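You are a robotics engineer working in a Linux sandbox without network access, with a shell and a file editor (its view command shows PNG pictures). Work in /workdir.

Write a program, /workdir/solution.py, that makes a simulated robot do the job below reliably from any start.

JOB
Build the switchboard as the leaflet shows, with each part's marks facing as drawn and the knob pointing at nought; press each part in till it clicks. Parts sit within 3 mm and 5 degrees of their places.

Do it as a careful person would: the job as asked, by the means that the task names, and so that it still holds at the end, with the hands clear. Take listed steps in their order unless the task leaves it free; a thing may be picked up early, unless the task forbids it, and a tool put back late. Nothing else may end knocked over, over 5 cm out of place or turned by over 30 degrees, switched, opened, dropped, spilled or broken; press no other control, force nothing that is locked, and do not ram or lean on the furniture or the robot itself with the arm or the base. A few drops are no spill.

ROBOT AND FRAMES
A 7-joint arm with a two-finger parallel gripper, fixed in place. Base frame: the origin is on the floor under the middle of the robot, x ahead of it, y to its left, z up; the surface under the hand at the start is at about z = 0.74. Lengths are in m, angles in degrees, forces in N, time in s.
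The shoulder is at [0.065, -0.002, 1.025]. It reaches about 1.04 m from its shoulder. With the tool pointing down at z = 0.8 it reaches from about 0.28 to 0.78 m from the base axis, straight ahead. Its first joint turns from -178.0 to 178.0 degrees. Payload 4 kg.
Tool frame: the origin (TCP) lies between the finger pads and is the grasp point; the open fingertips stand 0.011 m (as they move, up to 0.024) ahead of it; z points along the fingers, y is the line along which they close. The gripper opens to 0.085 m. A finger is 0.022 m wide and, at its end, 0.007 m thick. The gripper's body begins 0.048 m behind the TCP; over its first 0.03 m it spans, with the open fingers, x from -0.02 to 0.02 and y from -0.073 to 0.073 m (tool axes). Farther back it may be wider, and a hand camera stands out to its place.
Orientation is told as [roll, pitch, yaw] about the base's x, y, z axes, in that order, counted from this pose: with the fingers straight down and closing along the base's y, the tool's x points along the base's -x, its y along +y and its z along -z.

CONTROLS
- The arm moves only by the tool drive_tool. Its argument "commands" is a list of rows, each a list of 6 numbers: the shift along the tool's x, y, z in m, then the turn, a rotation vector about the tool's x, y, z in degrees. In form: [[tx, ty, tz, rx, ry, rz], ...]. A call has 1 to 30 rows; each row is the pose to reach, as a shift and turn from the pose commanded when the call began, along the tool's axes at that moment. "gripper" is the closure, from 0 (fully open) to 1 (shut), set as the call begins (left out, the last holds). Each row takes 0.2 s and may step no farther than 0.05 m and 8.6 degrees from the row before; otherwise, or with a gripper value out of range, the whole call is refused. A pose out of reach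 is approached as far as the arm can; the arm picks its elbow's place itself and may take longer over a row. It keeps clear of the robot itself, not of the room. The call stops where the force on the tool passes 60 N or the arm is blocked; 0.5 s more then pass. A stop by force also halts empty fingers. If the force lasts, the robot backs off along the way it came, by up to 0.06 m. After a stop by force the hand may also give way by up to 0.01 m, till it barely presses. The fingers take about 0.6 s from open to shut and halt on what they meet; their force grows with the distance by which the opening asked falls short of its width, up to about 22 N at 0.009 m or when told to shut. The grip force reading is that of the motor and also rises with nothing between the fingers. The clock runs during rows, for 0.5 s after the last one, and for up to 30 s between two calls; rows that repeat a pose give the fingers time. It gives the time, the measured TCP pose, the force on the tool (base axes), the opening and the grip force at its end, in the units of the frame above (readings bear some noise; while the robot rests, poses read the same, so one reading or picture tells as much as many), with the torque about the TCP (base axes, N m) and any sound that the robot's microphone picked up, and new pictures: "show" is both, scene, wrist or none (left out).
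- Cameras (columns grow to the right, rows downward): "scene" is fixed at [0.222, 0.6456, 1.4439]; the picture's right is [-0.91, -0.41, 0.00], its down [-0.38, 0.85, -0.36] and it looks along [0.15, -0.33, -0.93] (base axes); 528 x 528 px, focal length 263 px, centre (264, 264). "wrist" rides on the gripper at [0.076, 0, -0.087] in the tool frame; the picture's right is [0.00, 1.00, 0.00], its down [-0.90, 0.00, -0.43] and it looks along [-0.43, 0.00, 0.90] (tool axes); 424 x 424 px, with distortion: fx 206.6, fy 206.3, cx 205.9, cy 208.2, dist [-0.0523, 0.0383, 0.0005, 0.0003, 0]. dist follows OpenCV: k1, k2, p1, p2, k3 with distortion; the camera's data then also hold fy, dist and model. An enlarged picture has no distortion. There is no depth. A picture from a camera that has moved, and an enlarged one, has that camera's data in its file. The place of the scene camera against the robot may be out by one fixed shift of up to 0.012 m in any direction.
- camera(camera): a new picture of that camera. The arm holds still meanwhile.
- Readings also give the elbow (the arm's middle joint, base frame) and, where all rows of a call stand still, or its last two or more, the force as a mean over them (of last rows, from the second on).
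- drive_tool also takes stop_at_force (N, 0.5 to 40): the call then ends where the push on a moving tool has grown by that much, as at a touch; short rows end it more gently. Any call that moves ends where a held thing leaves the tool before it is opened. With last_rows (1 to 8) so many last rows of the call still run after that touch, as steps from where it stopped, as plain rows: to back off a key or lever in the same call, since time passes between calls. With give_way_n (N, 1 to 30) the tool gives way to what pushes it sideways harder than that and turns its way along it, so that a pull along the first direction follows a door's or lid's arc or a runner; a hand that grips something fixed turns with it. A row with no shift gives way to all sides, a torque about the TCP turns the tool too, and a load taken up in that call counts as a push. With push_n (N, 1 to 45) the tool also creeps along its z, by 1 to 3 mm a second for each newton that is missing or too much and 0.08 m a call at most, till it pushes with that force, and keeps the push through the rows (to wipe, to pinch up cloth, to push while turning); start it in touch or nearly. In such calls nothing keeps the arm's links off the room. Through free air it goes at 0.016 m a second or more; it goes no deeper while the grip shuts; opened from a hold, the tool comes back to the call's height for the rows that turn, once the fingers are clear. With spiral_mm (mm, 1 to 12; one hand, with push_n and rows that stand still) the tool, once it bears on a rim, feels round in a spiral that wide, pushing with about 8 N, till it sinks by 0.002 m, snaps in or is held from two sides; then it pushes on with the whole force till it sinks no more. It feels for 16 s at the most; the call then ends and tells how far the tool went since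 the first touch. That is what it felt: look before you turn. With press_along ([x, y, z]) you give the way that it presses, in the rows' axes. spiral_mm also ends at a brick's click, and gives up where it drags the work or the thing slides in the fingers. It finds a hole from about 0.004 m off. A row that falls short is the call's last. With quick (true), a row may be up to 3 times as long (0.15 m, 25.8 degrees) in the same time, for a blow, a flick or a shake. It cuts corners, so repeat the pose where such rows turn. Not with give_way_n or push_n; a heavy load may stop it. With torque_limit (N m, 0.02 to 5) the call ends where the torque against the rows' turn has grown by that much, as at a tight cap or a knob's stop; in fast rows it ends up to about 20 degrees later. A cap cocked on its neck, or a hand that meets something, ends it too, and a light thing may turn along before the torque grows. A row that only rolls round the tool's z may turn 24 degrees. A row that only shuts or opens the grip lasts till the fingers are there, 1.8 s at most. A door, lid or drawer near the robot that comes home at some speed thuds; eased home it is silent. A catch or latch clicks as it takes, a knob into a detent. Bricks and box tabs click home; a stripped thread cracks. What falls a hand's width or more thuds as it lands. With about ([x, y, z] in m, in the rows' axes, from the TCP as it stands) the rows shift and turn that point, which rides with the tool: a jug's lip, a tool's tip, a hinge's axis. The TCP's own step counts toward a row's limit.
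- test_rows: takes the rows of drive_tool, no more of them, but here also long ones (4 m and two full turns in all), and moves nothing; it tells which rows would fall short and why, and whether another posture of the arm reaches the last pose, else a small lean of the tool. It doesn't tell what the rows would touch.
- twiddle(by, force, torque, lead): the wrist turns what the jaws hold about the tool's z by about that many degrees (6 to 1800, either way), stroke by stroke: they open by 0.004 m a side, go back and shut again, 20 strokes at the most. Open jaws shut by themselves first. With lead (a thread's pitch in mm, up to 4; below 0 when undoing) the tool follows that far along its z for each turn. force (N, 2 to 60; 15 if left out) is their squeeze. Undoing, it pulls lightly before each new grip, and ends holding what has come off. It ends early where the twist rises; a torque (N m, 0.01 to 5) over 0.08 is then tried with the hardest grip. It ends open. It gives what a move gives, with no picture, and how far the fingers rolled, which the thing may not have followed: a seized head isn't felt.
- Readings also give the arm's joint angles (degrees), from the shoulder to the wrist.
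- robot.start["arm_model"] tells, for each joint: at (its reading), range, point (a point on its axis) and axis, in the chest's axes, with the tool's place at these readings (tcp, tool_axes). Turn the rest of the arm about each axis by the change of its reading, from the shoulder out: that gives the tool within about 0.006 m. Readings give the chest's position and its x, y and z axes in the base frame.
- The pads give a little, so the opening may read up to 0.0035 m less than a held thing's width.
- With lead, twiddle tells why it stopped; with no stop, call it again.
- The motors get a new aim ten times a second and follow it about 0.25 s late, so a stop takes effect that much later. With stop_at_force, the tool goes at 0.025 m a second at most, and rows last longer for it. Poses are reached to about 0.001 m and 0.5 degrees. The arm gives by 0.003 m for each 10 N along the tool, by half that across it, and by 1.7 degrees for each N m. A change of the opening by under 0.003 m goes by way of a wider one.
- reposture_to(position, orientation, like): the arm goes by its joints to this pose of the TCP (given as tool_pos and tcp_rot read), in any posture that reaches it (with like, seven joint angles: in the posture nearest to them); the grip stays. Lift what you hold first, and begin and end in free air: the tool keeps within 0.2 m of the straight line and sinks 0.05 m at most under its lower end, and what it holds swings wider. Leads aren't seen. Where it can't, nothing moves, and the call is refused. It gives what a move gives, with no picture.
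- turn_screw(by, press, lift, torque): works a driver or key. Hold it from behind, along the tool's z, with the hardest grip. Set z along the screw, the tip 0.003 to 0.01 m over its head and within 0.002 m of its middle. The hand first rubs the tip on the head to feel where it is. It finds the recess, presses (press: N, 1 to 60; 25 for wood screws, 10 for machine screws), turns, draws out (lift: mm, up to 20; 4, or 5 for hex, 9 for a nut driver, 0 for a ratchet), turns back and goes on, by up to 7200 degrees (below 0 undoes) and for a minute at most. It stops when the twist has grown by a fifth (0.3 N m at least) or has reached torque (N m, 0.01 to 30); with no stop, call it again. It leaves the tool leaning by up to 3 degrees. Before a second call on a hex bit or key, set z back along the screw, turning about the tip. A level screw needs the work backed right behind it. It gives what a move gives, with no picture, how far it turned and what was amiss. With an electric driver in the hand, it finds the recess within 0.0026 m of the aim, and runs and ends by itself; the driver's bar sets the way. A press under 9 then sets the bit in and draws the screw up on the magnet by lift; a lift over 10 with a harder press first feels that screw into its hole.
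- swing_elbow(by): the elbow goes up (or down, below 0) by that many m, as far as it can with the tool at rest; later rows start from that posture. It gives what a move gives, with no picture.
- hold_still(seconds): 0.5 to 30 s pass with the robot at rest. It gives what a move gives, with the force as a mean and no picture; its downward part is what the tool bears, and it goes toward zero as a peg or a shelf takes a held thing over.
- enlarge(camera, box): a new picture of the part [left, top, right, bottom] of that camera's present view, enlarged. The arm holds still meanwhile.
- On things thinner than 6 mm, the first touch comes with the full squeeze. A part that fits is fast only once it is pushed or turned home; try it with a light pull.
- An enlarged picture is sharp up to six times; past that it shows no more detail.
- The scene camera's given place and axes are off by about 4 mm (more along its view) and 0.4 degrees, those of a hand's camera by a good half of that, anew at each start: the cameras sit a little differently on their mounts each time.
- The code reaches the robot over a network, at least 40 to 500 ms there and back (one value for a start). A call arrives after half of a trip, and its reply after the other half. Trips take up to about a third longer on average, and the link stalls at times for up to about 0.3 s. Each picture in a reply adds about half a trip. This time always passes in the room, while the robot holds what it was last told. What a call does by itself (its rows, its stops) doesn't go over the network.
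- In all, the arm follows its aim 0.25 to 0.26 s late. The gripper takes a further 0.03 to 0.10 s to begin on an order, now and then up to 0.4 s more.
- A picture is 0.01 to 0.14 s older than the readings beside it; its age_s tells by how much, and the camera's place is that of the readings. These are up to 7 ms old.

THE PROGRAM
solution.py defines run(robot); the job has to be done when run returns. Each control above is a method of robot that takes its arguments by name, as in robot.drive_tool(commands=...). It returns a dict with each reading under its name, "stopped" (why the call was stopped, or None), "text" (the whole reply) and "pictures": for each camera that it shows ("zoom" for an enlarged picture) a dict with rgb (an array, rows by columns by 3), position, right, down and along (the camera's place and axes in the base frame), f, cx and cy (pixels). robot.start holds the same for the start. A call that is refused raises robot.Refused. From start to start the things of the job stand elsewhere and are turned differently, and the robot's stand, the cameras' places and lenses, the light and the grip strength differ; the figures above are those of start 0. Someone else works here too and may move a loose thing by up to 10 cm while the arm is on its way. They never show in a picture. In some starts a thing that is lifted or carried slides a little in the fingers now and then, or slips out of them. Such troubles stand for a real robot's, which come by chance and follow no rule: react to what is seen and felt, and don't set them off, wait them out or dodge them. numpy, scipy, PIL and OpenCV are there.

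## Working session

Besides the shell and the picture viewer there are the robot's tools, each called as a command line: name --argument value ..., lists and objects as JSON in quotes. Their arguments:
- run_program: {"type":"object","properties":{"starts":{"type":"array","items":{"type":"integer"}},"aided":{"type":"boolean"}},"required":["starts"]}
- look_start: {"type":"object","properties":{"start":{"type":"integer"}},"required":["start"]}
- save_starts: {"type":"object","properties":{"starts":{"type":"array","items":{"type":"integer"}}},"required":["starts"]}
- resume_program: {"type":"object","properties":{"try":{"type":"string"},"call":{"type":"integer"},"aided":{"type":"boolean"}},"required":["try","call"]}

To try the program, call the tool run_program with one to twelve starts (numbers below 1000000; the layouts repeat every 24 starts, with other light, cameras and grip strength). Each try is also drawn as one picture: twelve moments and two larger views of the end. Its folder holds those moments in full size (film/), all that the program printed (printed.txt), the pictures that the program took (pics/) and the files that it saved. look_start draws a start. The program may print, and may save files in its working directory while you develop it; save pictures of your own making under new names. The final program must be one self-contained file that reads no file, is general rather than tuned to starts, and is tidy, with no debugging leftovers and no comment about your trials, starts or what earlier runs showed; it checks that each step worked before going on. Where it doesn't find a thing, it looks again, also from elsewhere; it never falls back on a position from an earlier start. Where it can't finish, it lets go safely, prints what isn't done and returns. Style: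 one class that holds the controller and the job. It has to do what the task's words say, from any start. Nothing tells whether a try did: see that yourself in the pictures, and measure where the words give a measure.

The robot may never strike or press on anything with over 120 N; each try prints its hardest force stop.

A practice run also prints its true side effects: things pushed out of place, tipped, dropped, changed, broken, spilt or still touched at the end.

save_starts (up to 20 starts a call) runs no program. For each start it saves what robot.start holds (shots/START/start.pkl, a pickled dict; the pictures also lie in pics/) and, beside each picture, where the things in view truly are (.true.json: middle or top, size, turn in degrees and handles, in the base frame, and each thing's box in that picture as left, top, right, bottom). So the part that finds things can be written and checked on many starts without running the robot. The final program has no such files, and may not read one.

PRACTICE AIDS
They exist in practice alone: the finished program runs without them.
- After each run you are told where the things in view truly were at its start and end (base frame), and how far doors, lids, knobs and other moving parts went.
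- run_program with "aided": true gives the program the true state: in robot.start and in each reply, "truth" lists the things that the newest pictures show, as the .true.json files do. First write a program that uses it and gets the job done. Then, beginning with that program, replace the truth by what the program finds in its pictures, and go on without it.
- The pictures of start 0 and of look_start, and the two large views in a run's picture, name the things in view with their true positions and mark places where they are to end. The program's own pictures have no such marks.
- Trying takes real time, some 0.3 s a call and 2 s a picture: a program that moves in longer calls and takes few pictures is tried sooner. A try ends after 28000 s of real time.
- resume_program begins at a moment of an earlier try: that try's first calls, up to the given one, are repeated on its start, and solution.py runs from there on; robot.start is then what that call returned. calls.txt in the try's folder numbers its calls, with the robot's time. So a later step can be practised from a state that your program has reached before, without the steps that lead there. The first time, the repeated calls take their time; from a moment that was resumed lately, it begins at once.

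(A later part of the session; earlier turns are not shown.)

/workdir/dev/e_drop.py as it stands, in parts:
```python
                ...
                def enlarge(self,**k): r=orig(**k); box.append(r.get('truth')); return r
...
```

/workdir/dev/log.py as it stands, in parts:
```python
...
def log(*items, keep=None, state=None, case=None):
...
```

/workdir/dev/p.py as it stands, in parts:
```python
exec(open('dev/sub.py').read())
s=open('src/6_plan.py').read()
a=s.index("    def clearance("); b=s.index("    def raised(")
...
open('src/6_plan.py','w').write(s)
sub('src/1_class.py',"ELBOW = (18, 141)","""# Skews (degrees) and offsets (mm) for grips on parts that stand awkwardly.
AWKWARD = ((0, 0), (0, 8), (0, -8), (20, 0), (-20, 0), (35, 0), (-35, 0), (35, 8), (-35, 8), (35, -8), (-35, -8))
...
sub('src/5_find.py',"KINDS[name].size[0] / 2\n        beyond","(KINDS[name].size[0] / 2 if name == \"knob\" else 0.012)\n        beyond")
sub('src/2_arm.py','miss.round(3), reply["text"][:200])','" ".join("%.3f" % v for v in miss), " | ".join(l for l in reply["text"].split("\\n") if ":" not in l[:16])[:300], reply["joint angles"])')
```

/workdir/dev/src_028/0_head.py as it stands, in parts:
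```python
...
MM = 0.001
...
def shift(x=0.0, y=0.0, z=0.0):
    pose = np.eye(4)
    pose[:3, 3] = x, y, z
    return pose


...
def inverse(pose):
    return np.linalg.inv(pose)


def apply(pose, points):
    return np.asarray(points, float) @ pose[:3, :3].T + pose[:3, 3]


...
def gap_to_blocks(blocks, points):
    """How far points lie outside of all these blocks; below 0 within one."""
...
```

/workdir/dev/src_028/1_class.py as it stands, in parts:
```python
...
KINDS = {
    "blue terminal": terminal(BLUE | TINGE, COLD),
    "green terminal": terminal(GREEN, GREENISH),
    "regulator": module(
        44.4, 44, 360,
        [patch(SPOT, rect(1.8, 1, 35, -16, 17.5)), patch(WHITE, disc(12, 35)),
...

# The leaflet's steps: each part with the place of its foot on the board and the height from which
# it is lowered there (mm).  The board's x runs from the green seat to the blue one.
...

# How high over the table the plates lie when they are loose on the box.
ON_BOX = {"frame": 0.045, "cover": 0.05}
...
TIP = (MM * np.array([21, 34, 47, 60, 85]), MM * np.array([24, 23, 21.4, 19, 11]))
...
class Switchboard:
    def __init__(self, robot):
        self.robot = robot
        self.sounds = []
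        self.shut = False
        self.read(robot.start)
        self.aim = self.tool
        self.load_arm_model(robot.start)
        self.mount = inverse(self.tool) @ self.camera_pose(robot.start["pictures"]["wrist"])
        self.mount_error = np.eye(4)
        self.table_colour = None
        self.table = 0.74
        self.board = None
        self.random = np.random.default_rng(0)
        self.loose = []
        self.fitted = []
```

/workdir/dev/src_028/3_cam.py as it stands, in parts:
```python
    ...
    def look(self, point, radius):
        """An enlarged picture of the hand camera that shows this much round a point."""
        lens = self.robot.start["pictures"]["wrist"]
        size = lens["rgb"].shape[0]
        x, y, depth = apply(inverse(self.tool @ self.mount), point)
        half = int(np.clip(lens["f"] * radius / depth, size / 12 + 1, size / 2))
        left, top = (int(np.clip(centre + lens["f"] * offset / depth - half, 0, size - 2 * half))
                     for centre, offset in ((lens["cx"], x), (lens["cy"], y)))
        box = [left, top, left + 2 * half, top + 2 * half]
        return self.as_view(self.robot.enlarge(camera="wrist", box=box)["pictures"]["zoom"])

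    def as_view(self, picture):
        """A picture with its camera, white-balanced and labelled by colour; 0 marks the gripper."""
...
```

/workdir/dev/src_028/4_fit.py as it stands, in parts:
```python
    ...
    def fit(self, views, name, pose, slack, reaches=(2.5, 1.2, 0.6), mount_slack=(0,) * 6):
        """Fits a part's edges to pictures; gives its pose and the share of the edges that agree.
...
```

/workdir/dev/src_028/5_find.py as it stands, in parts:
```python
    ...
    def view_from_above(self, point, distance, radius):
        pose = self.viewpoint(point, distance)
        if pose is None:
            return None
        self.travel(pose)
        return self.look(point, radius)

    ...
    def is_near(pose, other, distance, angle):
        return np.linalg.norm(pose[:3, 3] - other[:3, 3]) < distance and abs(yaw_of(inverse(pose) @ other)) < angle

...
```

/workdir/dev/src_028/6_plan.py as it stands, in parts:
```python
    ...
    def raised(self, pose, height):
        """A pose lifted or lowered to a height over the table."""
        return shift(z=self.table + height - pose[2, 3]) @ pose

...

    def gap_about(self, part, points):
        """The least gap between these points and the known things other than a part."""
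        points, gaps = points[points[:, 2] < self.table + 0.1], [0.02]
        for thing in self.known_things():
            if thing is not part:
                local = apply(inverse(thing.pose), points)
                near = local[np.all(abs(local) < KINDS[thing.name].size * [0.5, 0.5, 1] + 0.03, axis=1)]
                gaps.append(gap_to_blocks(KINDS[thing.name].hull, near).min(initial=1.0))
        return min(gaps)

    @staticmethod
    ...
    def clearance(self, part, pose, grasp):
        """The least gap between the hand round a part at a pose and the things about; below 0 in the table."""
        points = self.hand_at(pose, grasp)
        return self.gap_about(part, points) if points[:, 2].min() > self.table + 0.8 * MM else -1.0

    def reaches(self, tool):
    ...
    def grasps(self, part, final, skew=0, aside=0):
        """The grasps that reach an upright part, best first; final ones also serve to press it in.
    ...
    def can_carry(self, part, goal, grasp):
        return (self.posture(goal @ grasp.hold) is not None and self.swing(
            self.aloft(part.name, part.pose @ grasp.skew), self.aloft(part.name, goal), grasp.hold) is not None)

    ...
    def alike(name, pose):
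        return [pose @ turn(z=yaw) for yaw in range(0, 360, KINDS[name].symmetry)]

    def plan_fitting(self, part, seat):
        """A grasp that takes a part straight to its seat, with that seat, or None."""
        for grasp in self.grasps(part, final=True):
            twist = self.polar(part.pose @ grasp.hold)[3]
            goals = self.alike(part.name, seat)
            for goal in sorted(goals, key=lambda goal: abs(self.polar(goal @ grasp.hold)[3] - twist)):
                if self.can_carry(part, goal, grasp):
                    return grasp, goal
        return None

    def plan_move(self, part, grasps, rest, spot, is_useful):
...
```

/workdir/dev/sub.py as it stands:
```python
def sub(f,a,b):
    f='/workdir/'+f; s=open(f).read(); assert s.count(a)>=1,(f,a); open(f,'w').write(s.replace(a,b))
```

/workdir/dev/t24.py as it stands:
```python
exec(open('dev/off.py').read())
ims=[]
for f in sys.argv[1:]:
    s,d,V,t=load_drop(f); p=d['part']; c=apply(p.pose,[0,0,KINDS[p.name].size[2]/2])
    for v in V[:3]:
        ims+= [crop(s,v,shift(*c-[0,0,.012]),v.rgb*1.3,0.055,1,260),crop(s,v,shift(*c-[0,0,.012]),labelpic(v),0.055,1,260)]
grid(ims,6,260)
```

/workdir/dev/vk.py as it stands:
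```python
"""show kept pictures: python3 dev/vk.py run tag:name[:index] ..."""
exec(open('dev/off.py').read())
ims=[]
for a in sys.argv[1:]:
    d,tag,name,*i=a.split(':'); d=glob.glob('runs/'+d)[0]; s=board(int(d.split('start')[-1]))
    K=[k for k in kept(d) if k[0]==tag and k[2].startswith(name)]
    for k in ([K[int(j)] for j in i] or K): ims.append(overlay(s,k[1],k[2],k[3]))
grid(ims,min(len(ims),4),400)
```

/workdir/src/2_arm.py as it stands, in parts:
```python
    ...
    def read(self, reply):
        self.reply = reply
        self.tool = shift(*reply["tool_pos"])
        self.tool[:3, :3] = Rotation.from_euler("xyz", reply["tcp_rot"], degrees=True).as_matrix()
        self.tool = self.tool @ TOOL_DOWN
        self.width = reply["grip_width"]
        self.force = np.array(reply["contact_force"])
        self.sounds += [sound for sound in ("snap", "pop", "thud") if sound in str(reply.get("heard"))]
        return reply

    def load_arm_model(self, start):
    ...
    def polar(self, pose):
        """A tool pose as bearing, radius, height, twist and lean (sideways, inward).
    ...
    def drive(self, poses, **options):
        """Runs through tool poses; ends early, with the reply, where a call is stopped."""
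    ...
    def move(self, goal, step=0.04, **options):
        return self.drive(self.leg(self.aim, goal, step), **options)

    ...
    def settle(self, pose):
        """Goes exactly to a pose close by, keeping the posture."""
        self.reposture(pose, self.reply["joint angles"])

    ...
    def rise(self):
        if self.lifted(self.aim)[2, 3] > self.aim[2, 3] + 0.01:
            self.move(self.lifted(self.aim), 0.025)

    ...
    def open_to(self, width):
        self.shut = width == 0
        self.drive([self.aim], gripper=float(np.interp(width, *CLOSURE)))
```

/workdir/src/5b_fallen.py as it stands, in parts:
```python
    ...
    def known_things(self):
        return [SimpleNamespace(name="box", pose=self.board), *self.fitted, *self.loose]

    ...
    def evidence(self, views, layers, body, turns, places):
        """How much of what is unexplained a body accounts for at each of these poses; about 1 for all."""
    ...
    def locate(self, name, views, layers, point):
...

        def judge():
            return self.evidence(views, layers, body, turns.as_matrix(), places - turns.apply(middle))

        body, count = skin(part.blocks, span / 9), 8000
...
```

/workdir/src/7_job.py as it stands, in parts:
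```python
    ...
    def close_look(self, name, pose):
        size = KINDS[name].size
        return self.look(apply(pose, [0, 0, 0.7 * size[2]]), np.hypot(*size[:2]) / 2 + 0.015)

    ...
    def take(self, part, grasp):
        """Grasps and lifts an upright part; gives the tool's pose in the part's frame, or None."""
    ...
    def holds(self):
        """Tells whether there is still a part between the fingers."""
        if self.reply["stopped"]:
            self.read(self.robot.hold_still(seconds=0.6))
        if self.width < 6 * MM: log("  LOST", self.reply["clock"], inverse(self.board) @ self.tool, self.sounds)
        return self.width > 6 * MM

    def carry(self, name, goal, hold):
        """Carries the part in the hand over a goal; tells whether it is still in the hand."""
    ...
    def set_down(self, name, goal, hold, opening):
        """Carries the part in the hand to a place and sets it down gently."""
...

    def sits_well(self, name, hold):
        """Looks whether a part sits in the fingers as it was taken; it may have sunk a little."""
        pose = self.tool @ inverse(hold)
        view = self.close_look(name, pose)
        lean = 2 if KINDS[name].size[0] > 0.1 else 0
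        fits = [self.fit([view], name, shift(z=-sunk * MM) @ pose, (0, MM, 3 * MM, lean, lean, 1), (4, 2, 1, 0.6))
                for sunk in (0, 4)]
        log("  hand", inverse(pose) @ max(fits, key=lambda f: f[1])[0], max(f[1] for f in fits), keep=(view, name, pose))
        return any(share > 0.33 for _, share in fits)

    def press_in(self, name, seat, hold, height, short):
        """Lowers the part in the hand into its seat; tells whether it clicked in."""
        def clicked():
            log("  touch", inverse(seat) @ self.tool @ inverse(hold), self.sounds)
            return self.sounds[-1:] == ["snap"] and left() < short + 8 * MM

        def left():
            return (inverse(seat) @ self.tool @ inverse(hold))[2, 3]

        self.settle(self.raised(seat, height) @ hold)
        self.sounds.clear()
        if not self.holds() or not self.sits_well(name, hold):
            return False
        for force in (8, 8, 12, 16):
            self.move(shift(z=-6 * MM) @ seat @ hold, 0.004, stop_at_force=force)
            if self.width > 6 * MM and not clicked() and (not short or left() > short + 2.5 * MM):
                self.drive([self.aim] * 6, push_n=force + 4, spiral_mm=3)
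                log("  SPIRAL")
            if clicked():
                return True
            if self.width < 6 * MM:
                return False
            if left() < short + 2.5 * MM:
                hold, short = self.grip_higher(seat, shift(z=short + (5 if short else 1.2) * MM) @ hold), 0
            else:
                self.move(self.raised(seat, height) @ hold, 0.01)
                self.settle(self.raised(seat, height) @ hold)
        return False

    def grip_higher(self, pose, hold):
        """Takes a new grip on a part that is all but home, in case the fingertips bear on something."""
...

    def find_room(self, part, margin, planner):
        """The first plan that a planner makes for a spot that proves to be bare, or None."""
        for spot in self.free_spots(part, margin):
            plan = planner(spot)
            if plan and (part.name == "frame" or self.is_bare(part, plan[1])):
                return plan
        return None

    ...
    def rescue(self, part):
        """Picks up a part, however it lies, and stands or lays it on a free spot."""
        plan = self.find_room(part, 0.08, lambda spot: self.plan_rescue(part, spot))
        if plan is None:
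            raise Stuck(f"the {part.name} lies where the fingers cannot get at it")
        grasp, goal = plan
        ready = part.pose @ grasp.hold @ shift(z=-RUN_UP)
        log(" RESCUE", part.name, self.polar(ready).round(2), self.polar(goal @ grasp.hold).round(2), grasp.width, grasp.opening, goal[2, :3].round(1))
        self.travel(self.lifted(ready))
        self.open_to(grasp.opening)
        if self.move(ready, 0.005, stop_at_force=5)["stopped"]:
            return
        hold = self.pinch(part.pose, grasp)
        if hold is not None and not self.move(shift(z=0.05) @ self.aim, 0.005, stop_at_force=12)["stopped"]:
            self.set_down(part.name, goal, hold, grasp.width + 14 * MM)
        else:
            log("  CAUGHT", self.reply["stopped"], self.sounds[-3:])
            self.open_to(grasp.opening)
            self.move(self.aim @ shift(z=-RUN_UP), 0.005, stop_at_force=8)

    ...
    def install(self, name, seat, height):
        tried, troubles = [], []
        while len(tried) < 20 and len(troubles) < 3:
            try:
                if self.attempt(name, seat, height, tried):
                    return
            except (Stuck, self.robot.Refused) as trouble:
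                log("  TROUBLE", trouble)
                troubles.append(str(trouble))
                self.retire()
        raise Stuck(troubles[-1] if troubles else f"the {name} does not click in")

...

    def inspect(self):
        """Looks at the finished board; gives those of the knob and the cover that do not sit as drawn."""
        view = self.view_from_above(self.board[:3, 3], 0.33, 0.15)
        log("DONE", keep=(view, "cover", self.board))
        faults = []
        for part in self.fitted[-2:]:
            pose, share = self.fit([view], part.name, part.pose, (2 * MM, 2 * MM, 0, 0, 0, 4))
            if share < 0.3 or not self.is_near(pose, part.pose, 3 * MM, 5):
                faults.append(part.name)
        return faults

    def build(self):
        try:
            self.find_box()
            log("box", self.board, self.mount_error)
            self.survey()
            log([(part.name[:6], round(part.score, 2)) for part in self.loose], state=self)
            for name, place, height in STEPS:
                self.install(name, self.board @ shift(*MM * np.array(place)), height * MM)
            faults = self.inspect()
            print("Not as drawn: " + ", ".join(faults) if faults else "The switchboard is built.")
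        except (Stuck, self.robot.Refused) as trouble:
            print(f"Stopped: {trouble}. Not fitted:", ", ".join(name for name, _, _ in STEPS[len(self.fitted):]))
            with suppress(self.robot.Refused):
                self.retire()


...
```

View /workdir/dev/a.png

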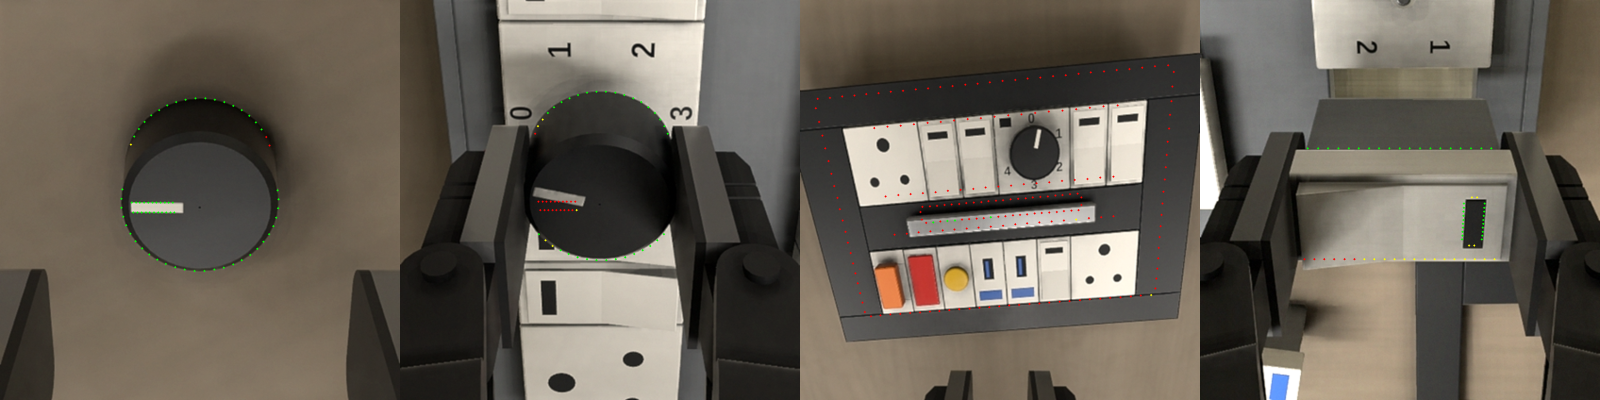

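```bash
cd /workdir && head -5 runs/029_start95/calls.txt | cut -c1-250; grep -n -i "pop" runs/029_*/calls.txt | cut -c1-220 | head -20; awk '$0 ~ /^ *[0-9]+/' runs/029_start95/calls.txt | sed -n '395,430p' | cut -c1-200
```

```text
1 6.8 s drive_tool
2 8.8 s drive_tool
3 11.2 s reposture_to
4 11.6 s enlarge
5 16.3 s drive_tool
395 796.7 s enlarge
396 798.7 s reposture_to
397 799.1 s enlarge
398 801.7 s drive_tool
399 802.8 s reposture_to
400 804.6 s drive_tool
401 806.5 s drive_tool
402 809.4 s drive_tool
403 810.6 s reposture_to
404 811.0 s enlarge
405 814.4 s drive_tool
406 815.7 s drive_tool
407 816.8 s reposture_to
408 818.6 s drive_tool
409 820.0 s drive_tool
410 821.3 s drive_tool
411 822.7 s drive_tool
412 827.4 s drive_tool
413 829.4 s reposture_to
414 830.7 s drive_tool
415 831.1 s enlarge
416 833.1 s reposture_to
417 833.5 s enlarge
418 836.0 s drive_tool
419 837.1 s reposture_to
420 838.9 s drive_tool
421 840.8 s drive_tool
422 845.3 s drive_tool
423 846.5 s reposture_to
424 846.8 s enlarge
425 850.2 s drive_tool
426 851.5 s drive_tool
427 852.6 s reposture_to
428 854.4 s drive_tool
429 856.0 s drive_tool
430 861.6 s drive_tool
```

```bash
cd /workdir && cat > dev/seq.py <<'E'
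"""press sequences per step: T touch, H higher, S spiral, ! snap"""
import sys,re,collections
for d in sys.argv[1:]:
    out=[]; cur=None; last=''
    for l in open(d+'/log.txt'):
        w=l.split()
        if not l.startswith(' ') and not l.startswith(('box','[(','DONE')): cur=[w[0][:3],'']; out.append(cur); last=''
        elif cur is None: continue
        elif w[0]=='touch':
            if l!=last: cur[1]+='!' if 'snap' in l else 't'
        elif w[0]=='HIGHER': cur[1]+='H'
        elif w[0]=='SPIRAL': cur[1]+='S'
        elif w[0] in('BACK','LOST','EXAMINE'): cur[1]+=w[0][0].lower()
        last=l
    print(d[-2:],' '.join(n+':'+s for n,s in out))
E
python3 dev/seq.py runs/029*
```

```text
88 blu:! gre:le gre:! fra:! reg:tH! soc:tH! soc:tH! roc:tH! roc: roc:tH! roc:tH! roc:tH! roc:tH! usb:tH! usb:tH! bel:tH! ind:tH! fus:tH! fus:tHtS! kno:! cov:!
89 blu:! gre:! fra:! reg:tH! soc:tH! soc:tH! roc:tSttSttSttStb roc:tH! roc:tHtS!H!S! roc:tH! roc:tH! roc:tStHtStH!S! usb:tH! usb:tH! bel:tH! ind:tH! fus:tStHtS! fus:tHtStHtS! kno:! cov:!
90 blu:! gre:! fra:! reg:tH! soc:tH! soc:tH! roc:tH! roc:tH! roc:tStHtS! roc:tH! roc:tH! usb:tH! usb:tH! bel:tH! ind:tH! fus:tH! fus:tHtStHtS! kno:! cov:!
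91 blu:! gre:! fra:! reg:tH! soc:tH! soc:tH! roc:tH! roc:tH! roc: roc:tH! roc:tH! roc:tHtS!e roc:tStHtStH! usb:tStHtS! usb:tH! bel:tH! ind:tH! fus:tStHtS! fus:tHtStH! kno:! cov:!
92 blu:! gre:! fra:! reg:tH! soc:tH! soc:tH! roc:tH! roc:tH! roc:tStH! roc:tH! roc:tH! usb:tH! usb:tH! bel:tH! ind:tH! fus:tH! fus:tHtS! kno:! cov:!
93 blu:! gre: gre:! fra:! reg: reg:tH! soc:tH! soc:tH! roc:tH! roc:tHtStHtStH! roc:tH! roc:tH! roc:tH! usb:tH! usb:tH! bel:tStH! ind:tStH! fus:tH! fus:tHtS! kno:! cov:!
94 blu:! gre: gre:! fra:! reg:tH! soc:tH! soc:tSttSttSttStb soc:tH! roc:tH! roc:tH! roc:tH! roc:tH! roc:tH! usb:tH! usb:tH! bel:llee bel:tH! ind:tH! fus:tH! fus:tHtStHtS! kno:! cov:!
95 blu:! gre:! fra:! reg:tH! soc:tH! soc:tH! roc:tH! roc:tH! roc:tH! roc:tH! roc:tH! usb:tHtStH!e usb:tH! usb:tHtStH!eee usb:tH! bel:tStH! ind:tStH! fus:tH! fus:tHtS! kno:! cov:!
96 blu:! gre:! fra:! reg:tH! soc:tH! soc:tH! roc:tStH! roc:tH! roc:tH! roc:tH! roc:tH! usb:tH! usb:tH! bel:tH! ind:tH! fus:tH! fus:tHtStHtS! kno:! cov:!
97 blu:! gre: gre:! fra:! reg:tH! soc:tH! soc:tH! roc:tH! roc:tH! roc:tH! roc:tStH! roc:tH! usb:tH! usb:tH! bel:tH! ind:tStH! fus:tH! fus:tHtS! kno:! cov:!
98 blu:! gre:! fra: fra:! reg:tH! soc:tH! soc:tH! roc:tH! roc:tH! roc:tH! roc:tH! roc:tH! usb:l usb:tH! usb:tH! bel:tStH! ind:tH! fus:tH!lle fus:tHtStHtS! kno:! cov:!
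99 blu:! gre:! fra:! reg:tH! soc:tH! soc:tH! roc:tH! roc:tH! roc:tH! roc:tH! roc:tH! usb:tH! usb:tH! bel:tH! ind:tH! fus:tH! fus:tHtStH! kno:! cov:!
```

```bash
cd /workdir && grep -A22 "^usb 645" runs/029_start95/log.txt | tail -10 | cut -c1-120; echo; grep -A22 "^rocker 497" runs/029_start93/log.txt | tail -13| cut -c1-120; echo; grep -A45 "^rocker 498" runs/029_start89/log.txt | cut -c1-120; echo;  grep -A14 "^fuse module" runs/029_start89/log.txt | cut -c1-120; for s in 89 90 96; do grep -A16 "^fuse carrier" runs/029_start$s/log.txt | cut -c1-120; done
```

```text
  round
  round
  EXAMINE usb 0.64 [25.6 -37.4 30.5 38.8 -1.2 -174.8] case031
 RESCUE usb [ -8.85   0.56   0.86 -80.27 -24.81  -3.28] [-37.1    0.49   0.79 -53.04   0.     0.  ] 0.0446 0.0566 [0. 0.
  grip [-0.2 0.4 0.1 0.1 0.1 0.1] 0.0006
  down [-0.0 -0.3 4.4 -0.1 0.0 0.0]
  down [0.1 -0.2 4.4 -0.1 0.0 0.0]
  down [-0.0 -0.3 4.4 -0.1 0.0 0.0]
  round
usb 789 1 [-35.49   0.48   0.78 -55.43   0.     0.  ]

  HIGHER
  touch [0.2 0.3 0.1 0.3 -0.0 -0.1] []
  SPIRAL
  touch [0.4 0.2 -0.7 0.1 -0.5 -0.1] []
  HIGHER
  touch [-1.0 -7.9 7.5 -1.2 0.0 -0.3] ['snap']
rocker 558 1 [19.48  0.54  0.78 68.9   0.    0.  ]
  pre [-0.2 0.2 0.0 0.0 0.0 -0.0] 0.942
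  grip [0.4 0.1 0.3 0.1 0.0 0.1] 0.0003
  hand [0.0 0.2 0.6 -0.0 -0.0 -0.2] 0.889
  touch [-0.4 -0.3 8.9 0.1 -0.1 -0.2] []
  touch [-0.4 -0.3 8.9 0.1 -0.1 -0.2] []
  HIGHER

rocker 498 1 [ 14.22   0.36   0.78 -60.41   0.     0.  ]
  pre [-0.1 -0.2 0.0 0.0 0.0 -0.1] 0.953
  grip [0.2 0.1 0.3 -0.1 0.2 0.1] 0.0002
  hand [0.0 -0.2 1.1 -0.0 0.0 -3.0] 0.703
  touch [-0.5 -0.3 10.2 -0.0 0.0 0.1] []
  touch [-0.5 -0.3 10.2 -0.0 0.0 0.1] []
  HIGHER
  touch [-0.5 0.2 -1.0 0.2 -0.1 0.1] ['snap']
  touch [-0.5 0.2 -1.0 0.2 -0.1 0.1] ['snap']
rocker 530 0.985 [27.49  0.37  0.78 -4.53  0.    0.  ]
  pre [0.1 -0.0 0.0 0.0 0.0 -0.1] 0.965
  grip [0.1 0.2 -0.3 -0.2 0.0 -0.2] 0.0003
  hand [0.0 0.1 0.1 0.0 -0.0 0.0] 0.762
  touch [-0.3 0.4 10.9 0.0 -0.0 0.1] []
  touch [-0.3 0.4 10.9 0.0 -0.0 0.1] []
  HIGHER
  touch [0.5 0.1 -0.1 0.0 -0.0 0.1] []
  SPIRAL
  touch [-0.1 -0.4 -1.7 -0.4 0.5 0.6] ['snap', 'pop']
  HIGHER
  touch [-0.1 0.1 0.4 0.1 0.1 0.1] ['snap', 'pop']
  SPIRAL
  touch [-0.2 0.5 -0.2 0.6 0.0 0.7] ['snap', 'pop', 'snap']
rocker 598 0.942 [ 22.04   0.51   0.78 -10.8    0.     0.  ]
  pre [-0.1 0.0 0.0 0.0 0.0 0.1] 0.953
  grip [0.1 -0.3 0.5 -0.1 0.1 -0.1] 0.0003
  hand [-0.0 0.4 -0.6 -0.0 0.0 -0.1] 0.905
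  touch [-0.2 -0.2 10.3 -0.1 0.1 0.1] []
  touch [-0.2 -0.2 10.3 -0.1 0.1 0.1] []
  HIGHER
  touch [-0.8 0.0 -1.3 -0.2 0.1 0.1] ['snap']
  touch [-0.8 0.0 -1.3 -0.2 0.1 0.1] ['snap']
rocker 630 0.969 [ 12.31   0.58   0.78 -46.02   0.     0.  ]
  pre [0.2 -0.1 0.0 0.0 0.0 -0.0] 0.942
  grip [0.4 -0.1 0.1 0.1 0.0 0.0] 0.0003
  hand [0.0 0.1 0.5 0.0 -0.0 0.1] 0.905
  touch [-0.2 -0.1 10.6 0.2 0.0 0.2] []
  touch [-0.2 -0.1 10.6 0.2 0.0 0.2] []
  HIGHER
  touch [-0.2 0.4 -1.0 0.1 0.0 0.2] ['snap']
  touch [-0.2 0.4 -1.0 0.1 0.0 0.2] ['snap']
rocker 667 0.846 [27.8   0.61  0.78 34.07  0.    0.  ]
  pre [0.0 0.0 0.0 0.0 0.0 0.1] 0.953
  grip [0.4 0.1 -0.1 0.2 -0.0 -0.1] 0.0002
  hand [0.0 -0.1 -0.0 -0.0 0.0 0.2] 0.726
  touch [0.2 0.1 19.1 0.2 0.1 0.2] []

fuse module 898 0.761 [-15.99   0.38   0.78  17.3    0.     0.  ]
  pre [-0.1 0.1 0.0 0.0 0.0 -0.0] 0.989
  grip [-0.5 -0.1 -0.0 0.1 0.1 0.0] -0.0001
  hand [0.0 -0.2 0.9 -0.0 0.0 -0.5] 0.838
  touch [0.6 0.6 18.6 -0.0 -0.2 -0.0] []
  SPIRAL
  touch [0.7 0.1 11.0 -0.1 1.5 0.9] []
  HIGHER
  touch [0.5 -0.3 0.1 -0.1 0.0 -0.2] []
  SPIRAL
  touch [0.4 0.0 -1.1 0.1 -0.0 -0.0] ['snap']
  round
 stage [-12.16   0.49   0.77 -10.63  -2.95 -15.73] fuse carrier 0 0.014
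  pre [-0.0 0.2 0.0 0.0 0.0 -0.1] 1
  grip [-0.2 -0.3 -0.0 -0.0 -0.2 0.0] 0.0001
fuse carrier 998 1 [-14.83   0.43   0.77  74.96   0.     0.  ]
  pre [-0.2 -0.0 0.0 0.0 0.0 -0.5] 1
  grip [0.2 0.1 0.3 -0.1 0.3 0.2] 0.0001
  hand [0.0 -0.1 -0.7 0.0 0.0 0.4] 1
  touch [0.1 -0.4 6.6 -0.2 -0.1 -0.1] []
  touch [0.1 -0.4 6.6 -0.2 -0.1 -0.1] []
  HIGHER
  touch [0.0 -0.7 -1.6 -0.3 -0.1 -0.1] []
  SPIRAL
  touch [0.3 -0.4 -4.5 -0.4 -0.2 0.2] []
  HIGHER
  touch [-0.2 0.0 -1.0 -0.3 0.2 0.2] []
  SPIRAL
  touch [-0.3 -0.4 -2.3 0.3 0.2 0.2] ['snap']
knob 1.04e+03 0.975 [-37.06   0.73   0.77 -45.46  -5.7   -5.61]
  pre [0.2 -0.0 0.0 0.0 0.0 -0.1] 1
  grip [-0.3 -0.1 -0.0 0.2 -0.1 -0.1] 0
fuse carrier 846 0.857 [ 10.78   0.42   0.77 -75.52   0.     0.  ]
  pre [0.1 -0.2 0.0 0.0 0.0 -0.8] 1
  grip [0.3 0.4 -0.5 0.1 -0.0 -0.0] -0.0002
  hand [0.0 -0.0 0.5 -0.0 0.0 -0.1] 0.966
  touch [-0.3 -0.7 6.7 0.0 0.0 -0.0] []
  touch [-0.3 -0.7 6.7 0.0 0.0 -0.0] []
  HIGHER
  touch [-0.6 -0.3 -2.1 -0.1 0.1 -0.1] []
  SPIRAL
  touch [-0.4 -0.2 -4.1 -0.6 0.1 -0.0] []
  HIGHER
  touch [-0.3 0.1 -1.1 -0.2 0.0 -0.0] []
  SPIRAL
  touch [-0.3 -0.1 -4.1 0.2 0.2 0.1] ['snap']
knob 902 0.926 [ 17.74   0.56   0.77 -65.76   0.     0.  ]
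  pre [-0.4 -0.0 0.0 0.0 0.0 -0.2] 0.986
  grip [0.1 -0.2 -0.4 -0.3 -0.2 0.1] 0.0002
fuse carrier 873 1 [14.29  0.47  0.77 67.53  0.    0.  ]
  pre [-0.0 0.1 0.0 0.0 0.0 -0.7] 1
  grip [0.1 0.1 -0.3 -0.0 0.1 0.0] 0
  hand [0.0 0.0 -0.3 -0.0 -0.0 0.0] 0.867
  touch [-0.3 -0.5 6.9 0.0 0.0 -0.1] []
  touch [-0.3 -0.5 6.9 0.0 0.0 -0.1] []
  HIGHER
  touch [-0.4 -0.5 -1.5 -0.2 0.1 -0.1] []
  SPIRAL
  touch [-0.5 -0.2 -4.1 -0.1 -0.5 0.1] []
  HIGHER
  touch [-0.5 -0.4 -0.7 -0.2 0.1 0.1] []
  SPIRAL
  touch [-0.5 -0.3 -2.9 -0.3 -0.0 0.1] ['snap']
knob 922 0.845 [ 10.78   0.57   0.77 -54.32   0.     0.  ]
  pre [0.2 -0.3 0.0 0.0 0.0 0.0] 1
  grip [-0.1 -0.2 -0.7 -0.2 -0.1 0.1] -0.0002
```

```bash
cd /workdir
python3 dev/t24.py runs/029_start95/case031.pkl runs/029_start95/case039.pkl runs/029_start91/case032.pkl; awk '$2>640 && $2<730' runs/029_start95/calls.txt | tr '\n' ';'
```

```text
315 641.1 s drive_tool;316 642.6 s drive_tool;317 643.9 s drive_tool;318 645.4 s drive_tool;319 651.3 s drive_tool;320 652.9 s reposture_to;321 654.2 s drive_tool;322 654.6 s enlarge;323 656.5 s reposture_to;324 656.8 s enlarge;325 659.3 s drive_tool;326 660.4 s reposture_to;327 662.2 s drive_tool;328 664.1 s drive_tool;329 669.8 s drive_tool;330 671.0 s reposture_to;331 671.4 s enlarge;332 674.8 s drive_tool;333 676.1 s drive_tool;334 677.2 s reposture_to;335 679.0 s drive_tool;336 680.5 s drive_tool;337 686.1 s drive_tool;338 687.5 s drive_tool;339 688.7 s reposture_to;340 690.5 s drive_tool;341 691.7 s drive_tool;342 693.4 s drive_tool;343 695.1 s drive_tool;344 696.6 s drive_tool;345 702.0 s drive_tool;346 703.3 s reposture_to;347 703.7 s enlarge;348 706.5 s drive_tool;349 707.6 s reposture_to;350 708.0 s enlarge;351 712.2 s drive_tool;352 713.9 s drive_tool;353 715.1 s reposture_to;354 715.5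 s enlarge;355 717.8 s drive_tool;356 718.9 s reposture_to;357 719.3 s enlarge;358 721.6 s drive_tool;359 723.0 s reposture_to;360 723.4 s enlarge;361 726.9 s drive_tool;362 728.8 s reposture_to;363 729.2 s enlarge;
```

View /workdir/dev/a.png

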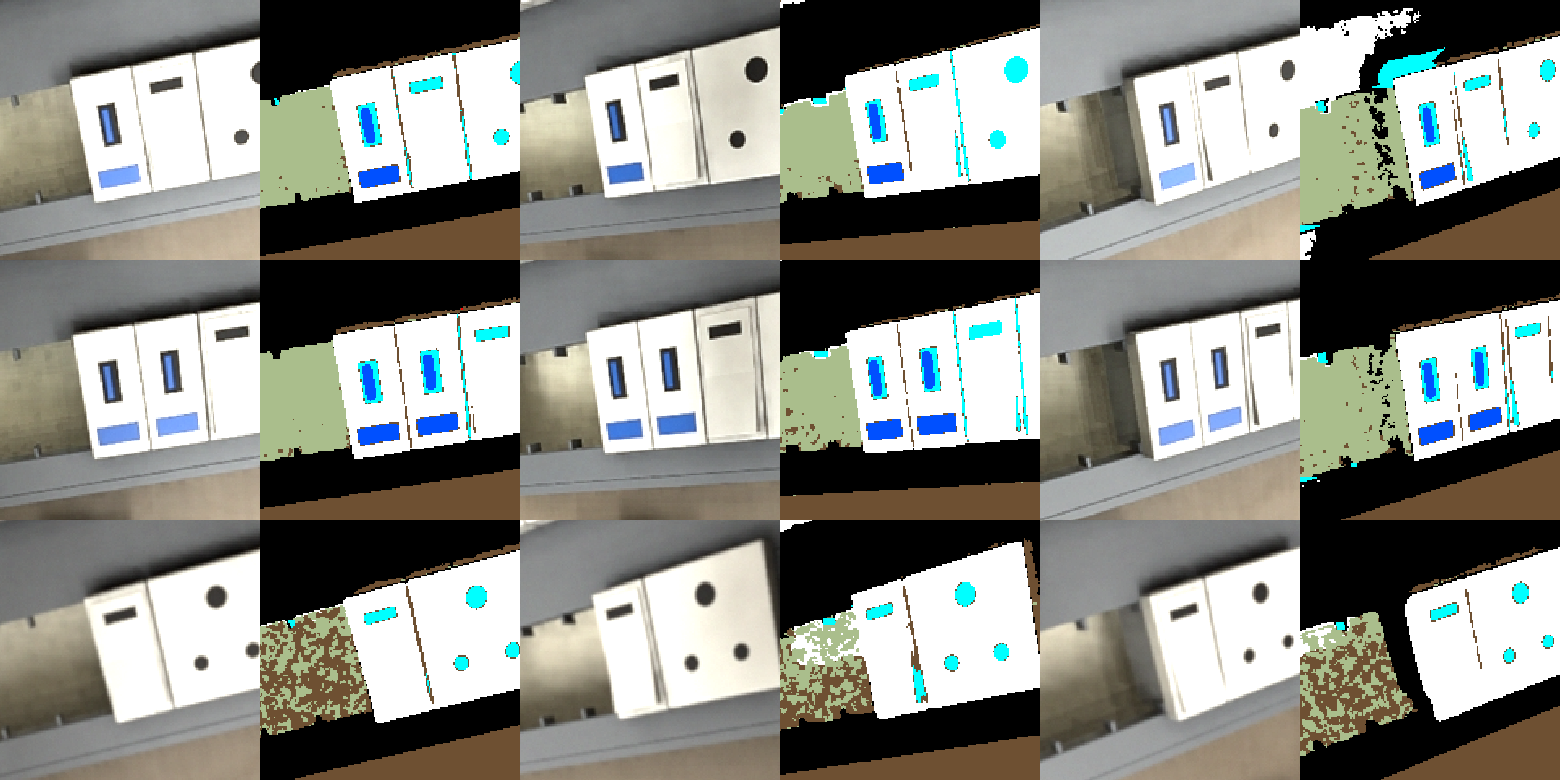

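```bash
cd /workdir && grep -h -A3 "^knob" runs/02[3-9]*/log.txt | grep hand | awk '{printf "%s/%s ", $7,$8}'; echo; python3 - <<'E'
exec(open('dev/sub.py').read())
# ---- overlap penalty
sub('src/6_plan.py','''    def gap_about(self, part, points):
        """The least gap between these points and the known things other than a part."""
        points, gaps = points[points[:, 2] < self.table + 0.1], [0.02]
        for thing in self.known_things():
            if thing is not part:
                local = apply(inverse(thing.pose), points)
                near = local[np.all(abs(local) < KINDS[thing.name].size * [0.5, 0.5, 1] + 0.03, axis=1)]
                gaps.append(gap_to_blocks(KINDS[thing.name].hull, near).min(initial=1.0))
        return min(gaps)
''','''    def gaps_about(self, part, points):
        """The gaps, up to 0.02 m, between these points and the known things other than a part."""
        gaps = np.full(len(points), 0.02)
        for thing in self.known_things():
            if thing is not part:
                local = apply(inverse(thing.pose), points)
                near = np.all(abs(local) < KINDS[thing.name].size * [0.5, 0.5, 1] + 0.03, axis=1)
                gaps[near] = np.minimum(gaps[near], gap_to_blocks(KINDS[thing.name].hull, local[near]))
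        return gaps
''')
sub('src/6_plan.py','''        return self.gap_about(part, points) if points[:, 2].min() > self.table + 0.8 * MM else -1.0
''','''        if points[:, 2].min() < self.table + 0.8 * MM:
            return -1.0
        return self.gaps_about(part, points[points[:, 2] < self.table + 0.1]).min(initial=0.02)
''')
sub('src/5b_fallen.py','''        def judge():
            return self.evidence(views, layers, body, turns.as_matrix(), places - turns.apply(middle))
''','''        pitch, corner = span / 25, np.r_[point[:2] - 2 * reach, self.table]
        cells = np.indices((np.array([4 * reach, 4 * reach, 0.08]) / pitch).astype(int))
        solid = self.gaps_about(None, corner + pitch * cells.reshape(3, -1).T).reshape(cells.shape[1:]) < -0.6 * pitch

        def judge():
            axes, origins = turns.as_matrix(), places - turns.apply(middle)
            points = np.moveaxis(axes @ body.points.T + (origins - corner)[..., None], 1, 0)
            buried = map_coordinates(solid, points / pitch, order=0).mean(axis=1)
            return self.evidence(views, layers, body, axes, origins) - 2 * buried
''')
# ---- sounds
sub('src/1_class.py','''        self.sounds = []
''','''        self.snaps = self.pops = 0
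''')
sub('src/2_arm.py','''        self.force = np.array(reply["contact_force"])
        self.sounds += [sound for sound in ("snap", "pop", "thud") if sound in str(reply.get("heard"))]
        return reply
''','''        return self.listen(reply)

    def listen(self, reply):
        """Counts the clicks of parts that go home and the pops of those that come loose."""
        if reply.get("heard"): log("  heard", repr(reply["heard"]))
        self.snaps += str(reply.get("heard")).count("snap")
        self.pops += str(reply.get("heard")).count("pop")
        return reply
''')
sub('src/3_cam.py','self.as_view(self.robot.enlarge(camera="wrist", box=box)["pictures"]["zoom"])','self.as_view(self.listen(self.robot.enlarge(camera="wrist", box=box))["pictures"]["zoom"])')
# ---- aside hold
sub('src/6_plan.py','''    def plan_fitting(self, part, seat):
        """A grasp that takes a part straight to its seat, with that seat, or None."""
        for grasp in self.grasps(part, final=True):
            twist = self.polar(part.pose @ grasp.hold)[3]
            goals = self.alike(part.name, seat)
            for goal in sorted(goals, key=lambda goal: abs(self.polar(goal @ grasp.hold)[3] - twist)):
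                if self.can_carry(part, goal, grasp):
                    return grasp, goal
        return None
''','''    def free_side(self, seat):
        """How far (mm) the fingers keep aside along a seat's x, so as not to catch a neighbour in its row."""
        places = [apply(inverse(seat), other.pose[:3, 3]) / MM for other in self.fitted]
        return -2.5 * sum(np.sign(x) for x, y, z in places if 10 < abs(x) < 40 and np.hypot(y, z) < 5)

    def plan_fitting(self, part, seat):
        """A grasp that takes a part straight to its seat, with that seat, or None."""
        def cost(plan):
            twists = [self.polar(pose @ plan[0].hold)[3] for pose in (part.pose, plan[1])]
            return plan[0].cost + np.ptp(twists) / 400

        plans = [(grasp, goal) for goal in self.alike(part.name, seat)
                 for grasp in self.grasps(part, True, aside=self.free_side(goal))]
        return next(((grasp, goal) for grasp, goal in sorted(plans, key=cost) if self.can_carry(part, goal, grasp)), None)
''')
sub('src/1_class.py','''# The leaflet's steps:''','''# For pressing a part home: the opening of the fingers and the height at which their tips meet it (mm).
# They straddle the regulator's shaft and the bell's button, and bear on a rocker over its pivot.
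PRESS = {name: (0, part.size[2] / MM) for name, part in KINDS.items()}
PRESS.update({"regulator": (22, 35), "bell push": (22, 35), "rocker": (0, 37)})

# The leaflet's steps:''')
s=open('src/7_job.py').read()
a=s.index('    def sits_well('); b=s.index('    def find_room(')
s=s[:a]+'''    def sits_well(self, name, hold):
        """Looks whether a part sits in the fingers as it was taken: it may have sunk, but a round one not turned."""
        pose = self.tool @ inverse(hold)
        view = self.close_look(name, pose)
        lean = 2 if KINDS[name].size[0] > 0.1 else 0
        now, share = max((self.fit([view], name, shift(z=-sunk * MM) @ pose, (0, MM, 3 * MM, lean, lean, 1),
                                   (4, 2, 1, 0.6)) for sunk in (0, 4)), key=lambda fit: fit[1])
        log("  hand", inverse(pose) @ now, share, keep=(view, name, pose))
        return share > 0.33 and self.is_near(now, pose, 0.02, 3 if KINDS[name].blocks[0].rounded else 10)

    def insert(self, name, seat, hold, height, short):
        """Lowers the part in the hand into its seat, feeling for it if need be; tells whether it went in."""
        def is_in():
            log("  touch", inverse(seat) @ self.tool @ inverse(hold), self.snaps - snaps)
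            left = (inverse(seat) @ self.tool @ inverse(hold))[2, 3]
            return self.width > 6 * MM and left < short + (8 if self.snaps > snaps else 2.5) * MM

        snaps, above = self.snaps, self.raised(seat, height) @ hold
        self.settle(above)
        if not self.holds() or not self.sits_well(name, hold):
            return False
        for force in (8, 8, 12):
            self.move(shift(z=-6 * MM) @ seat @ hold, 0.004, stop_at_force=force)
            if self.width > 6 * MM and not is_in():
                self.drive([self.aim] * 6, push_n=force + 4, spiral_mm=3)
                log("  SPIRAL")
            if is_in() or self.width < 6 * MM:
                return is_in()
            self.move(above, 0.01)
            self.settle(above)
        return False

    def press_home(self, part):
        """Presses on top of a part in its seat with the fingertips, ever harder, till it clicks."""
        opening, top = PRESS[part.name]
        self.rise()
        self.open_to(opening * MM)
        tool = self.aim.copy()
        tips = apply(tool, [[x * MM, 0, TIP[1][0]] for x in (-11, 0, 11)])
        lowest = tips[tips[:, 2] < tips[:, 2].min() + MM].mean(axis=0)
        tool[:3, 3] += apply(part.pose, [self.free_side(part.pose) * MM, 0, top * MM]) - lowest
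        self.settle(shift(z=0.02) @ tool)
        snaps = self.snaps
        for force in (8, 12, 16):
            if self.snaps == snaps:
                self.move(shift(z=-8 * MM) @ tool, 0.003, stop_at_force=force)
                log("  press", part.name, inverse(part.pose) @ self.tool @ inverse(tool) @ part.pose, self.reply["contact_force"], self.snaps - snaps)
        self.rise()

    def make_fast(self, part, snaps):
        """Sees that a part in its seat has clicked since there were so many snaps, and that each pop
        of this step is made good: by the part itself or else by those fitted, nearest first."""
        others = sorted((other for other in self.fitted if "terminal" not in other.name),
                        key=lambda other: np.linalg.norm(other.pose[:3, 3] - part.pose[:3, 3]))
        for thing in (part, *(others if part.name != "cover" else ())):
            if self.snaps == snaps or self.snaps <= self.pops:
                self.press_home(thing)
            if self.snaps == snaps:
                return False
        return True

    def sits_as_drawn(self, part):
        """Looks at a part in its seat; one that is seen to be out of true counts as loose again."""
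        self.rise()
        self.open_to(0.085)
        size = KINDS[part.name].size[0]
        view = self.view_from_above(part.pose[:3, 3], 0.16 + size / 2, 0.03 + size / 2)
        pose, share = self.fit([view], part.name, part.pose, (2 * MM, 2 * MM, 0, 0, 0, 4), (4, 2.5, 1.2, 0.6))
        log("  seated", inverse(part.pose) @ pose, share, keep=(view, part.name, pose))
        if share > 0.3 and self.is_near(pose, part.pose, 3 * MM, 3.5):
            return True
        self.loose.append(SimpleNamespace(name=part.name, pose=pose, score=share))
        return False

    def fit_in(self, part, grasp, seat, height):
        """Takes a part to its seat and presses it in; one that does not go in is put back."""
        hold = self.take(part, grasp)
        if hold is None or not self.carry(part.name, seat, hold):
            return False
        snaps, seated = self.snaps, SimpleNamespace(name=part.name, pose=seat)
        if not self.insert(part.name, seat, hold, height, grasp.short):
            if self.holds():
                log("  BACK")
                self.set_down(part.name, part.pose, hold, grasp.opening)
            return False
        self.open_to(self.width + 7 * MM)
        self.rise()
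        if not self.make_fast(seated, snaps) or (part.name in CHECKED and not self.sits_as_drawn(seated)):
            return False
        self.fitted.append(seated)
        return True

'''+s[b:]
a=s.index('    def inspect('); b=s.index('    def build(')
s=s[:a]+s[b:]
s=s.replace('''            faults = self.inspect()
            print("Not as drawn: " + ", ".join(faults) if faults else "The switchboard is built.")
''','''            print("The switchboard is built.")
''').replace('''        tried, troubles = [], []
''','''        tried, troubles = [], []
        self.snaps = self.pops = 0
''').replace(', self.sounds)',')').replace(', self.sounds[-3:])',')')
open('src/7_job.py','w').write(s)
sub('src/1_class.py','''# How high over the table the plates''','''# The parts that may click though they are out of true, and so are looked at in their seats.
CHECKED = ("knob", "cover")

# How high over the table the plates''')
E
grep -n "sounds\|self.force\|gap_about" src/*.py
R=runs/028_start75; python3 dev/t25.py runs/029_start95/case031.pkl runs/029_start95/case039.pkl runs/029_start95/case042.pkl runs/029_start91/case032.pkl $R/case024.pkl $R/case079.pkl $R/case115.pkl $R/case139.pkl $R/case150.pkl runs/028_start74/case027.pkl runs/028_start72/case028.pkl runs/028_start72/case041.pkl  runs/028_start72/case004.pkl runs/028_start72/case072.pkl runs/028_start72/case079.pkl runs/028_start73/case075.pkl
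```

```text
-0.6]/0.983 0.1]/0.967 0.6]/0.895 0.4]/0.966 -0.1]/0.967 0.4]/0.964 -0.0]/0.931 -0.0]/0.967 0.1]/0.983 0.3]/0.879 -0.2]/0.879 0.6]/0.879 0.3]/0.949 -0.5]/0.883 -0.2]/0.983 0.9]/0.981 -13.8]/0.946 0.5]/0.963 0.2]/0.983 -1.1]/0.724 0.5]/0.983 0.1]/0.821 -0.4]/0.9 0.1]/0.949 0.2]/0.949 -0.7]/0.842 0.1]/0.982 0.3]/0.949 
95/case031 usb 0.59 (was 0.64) mid [ 12. -38.  41.] up [-0.02  0.02  1.  ] 12s
95/case039 usb 0.57 (was 0.62) mid [-11. -37.  41.] up [0.01 0.02 1.  ] 11s
95/case042 usb 0.59 (was 0.64) mid [-12. -38.  41.] up [0.03 0.03 1.  ] 9s
91/case032 rocker 0.73 (was 0.72) mid [ 33. -38.  43.] up [-0.04  0.05  1.  ] 9s
75/case024 socket 0.57 (was 0.37) mid [-51.  37.  59.] up [-0.01  0.65  0.76] 9s
75/case079 rocker 0.53 (was 0.31) mid [-31.  39.  60.] up [-0.12  0.6   0.79] 8s
75/case115 rocker 0.55 (was 0.56) mid [-34.  66.  71.] up [-0.03  0.99  0.15] 10s
75/case139 indicator 0.08 (was 0.17) mid [24. 64. 84.] up [-0.35 -0.2   0.91] 10s
75/case150 fuse carrier 0.76 (was 0.77) mid [34. -3. 65.] up [-0.03  0.86  0.5 ] 11s
74/case027 rocker 0.52 (was 0.53) mid [-21.  35.  26.] up [0.99 0.14 0.09] 10s
72/case028 regulator 1.00 (was 1.00) mid [22. 37. 46.] up [0.01 0.05 1.  ] 9s
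72/case041 rocker 0.83 (was 0.83) mid [-32.  39.  65.] up [-0.93  0.01  0.37] 9s
72/case004 blue terminal 0.66 (was 0.70) mid [50. -0. 16.] up [0.01 0.09 1.  ] 8s
72/case072 fuse carrier 0.80 (was 1.03) mid [-86. -43.  69.] up [ 0.95 -0.11  0.28] 11s
72/case079 knob 1.18 (was 1.32) mid [23. 38. 66.] up [0.03 0.01 1.  ] 9s
73/case075 knob 0.98 (was 1.01) mid [30. 40. 72.] up [0.5  0.04 0.86] 9s
```

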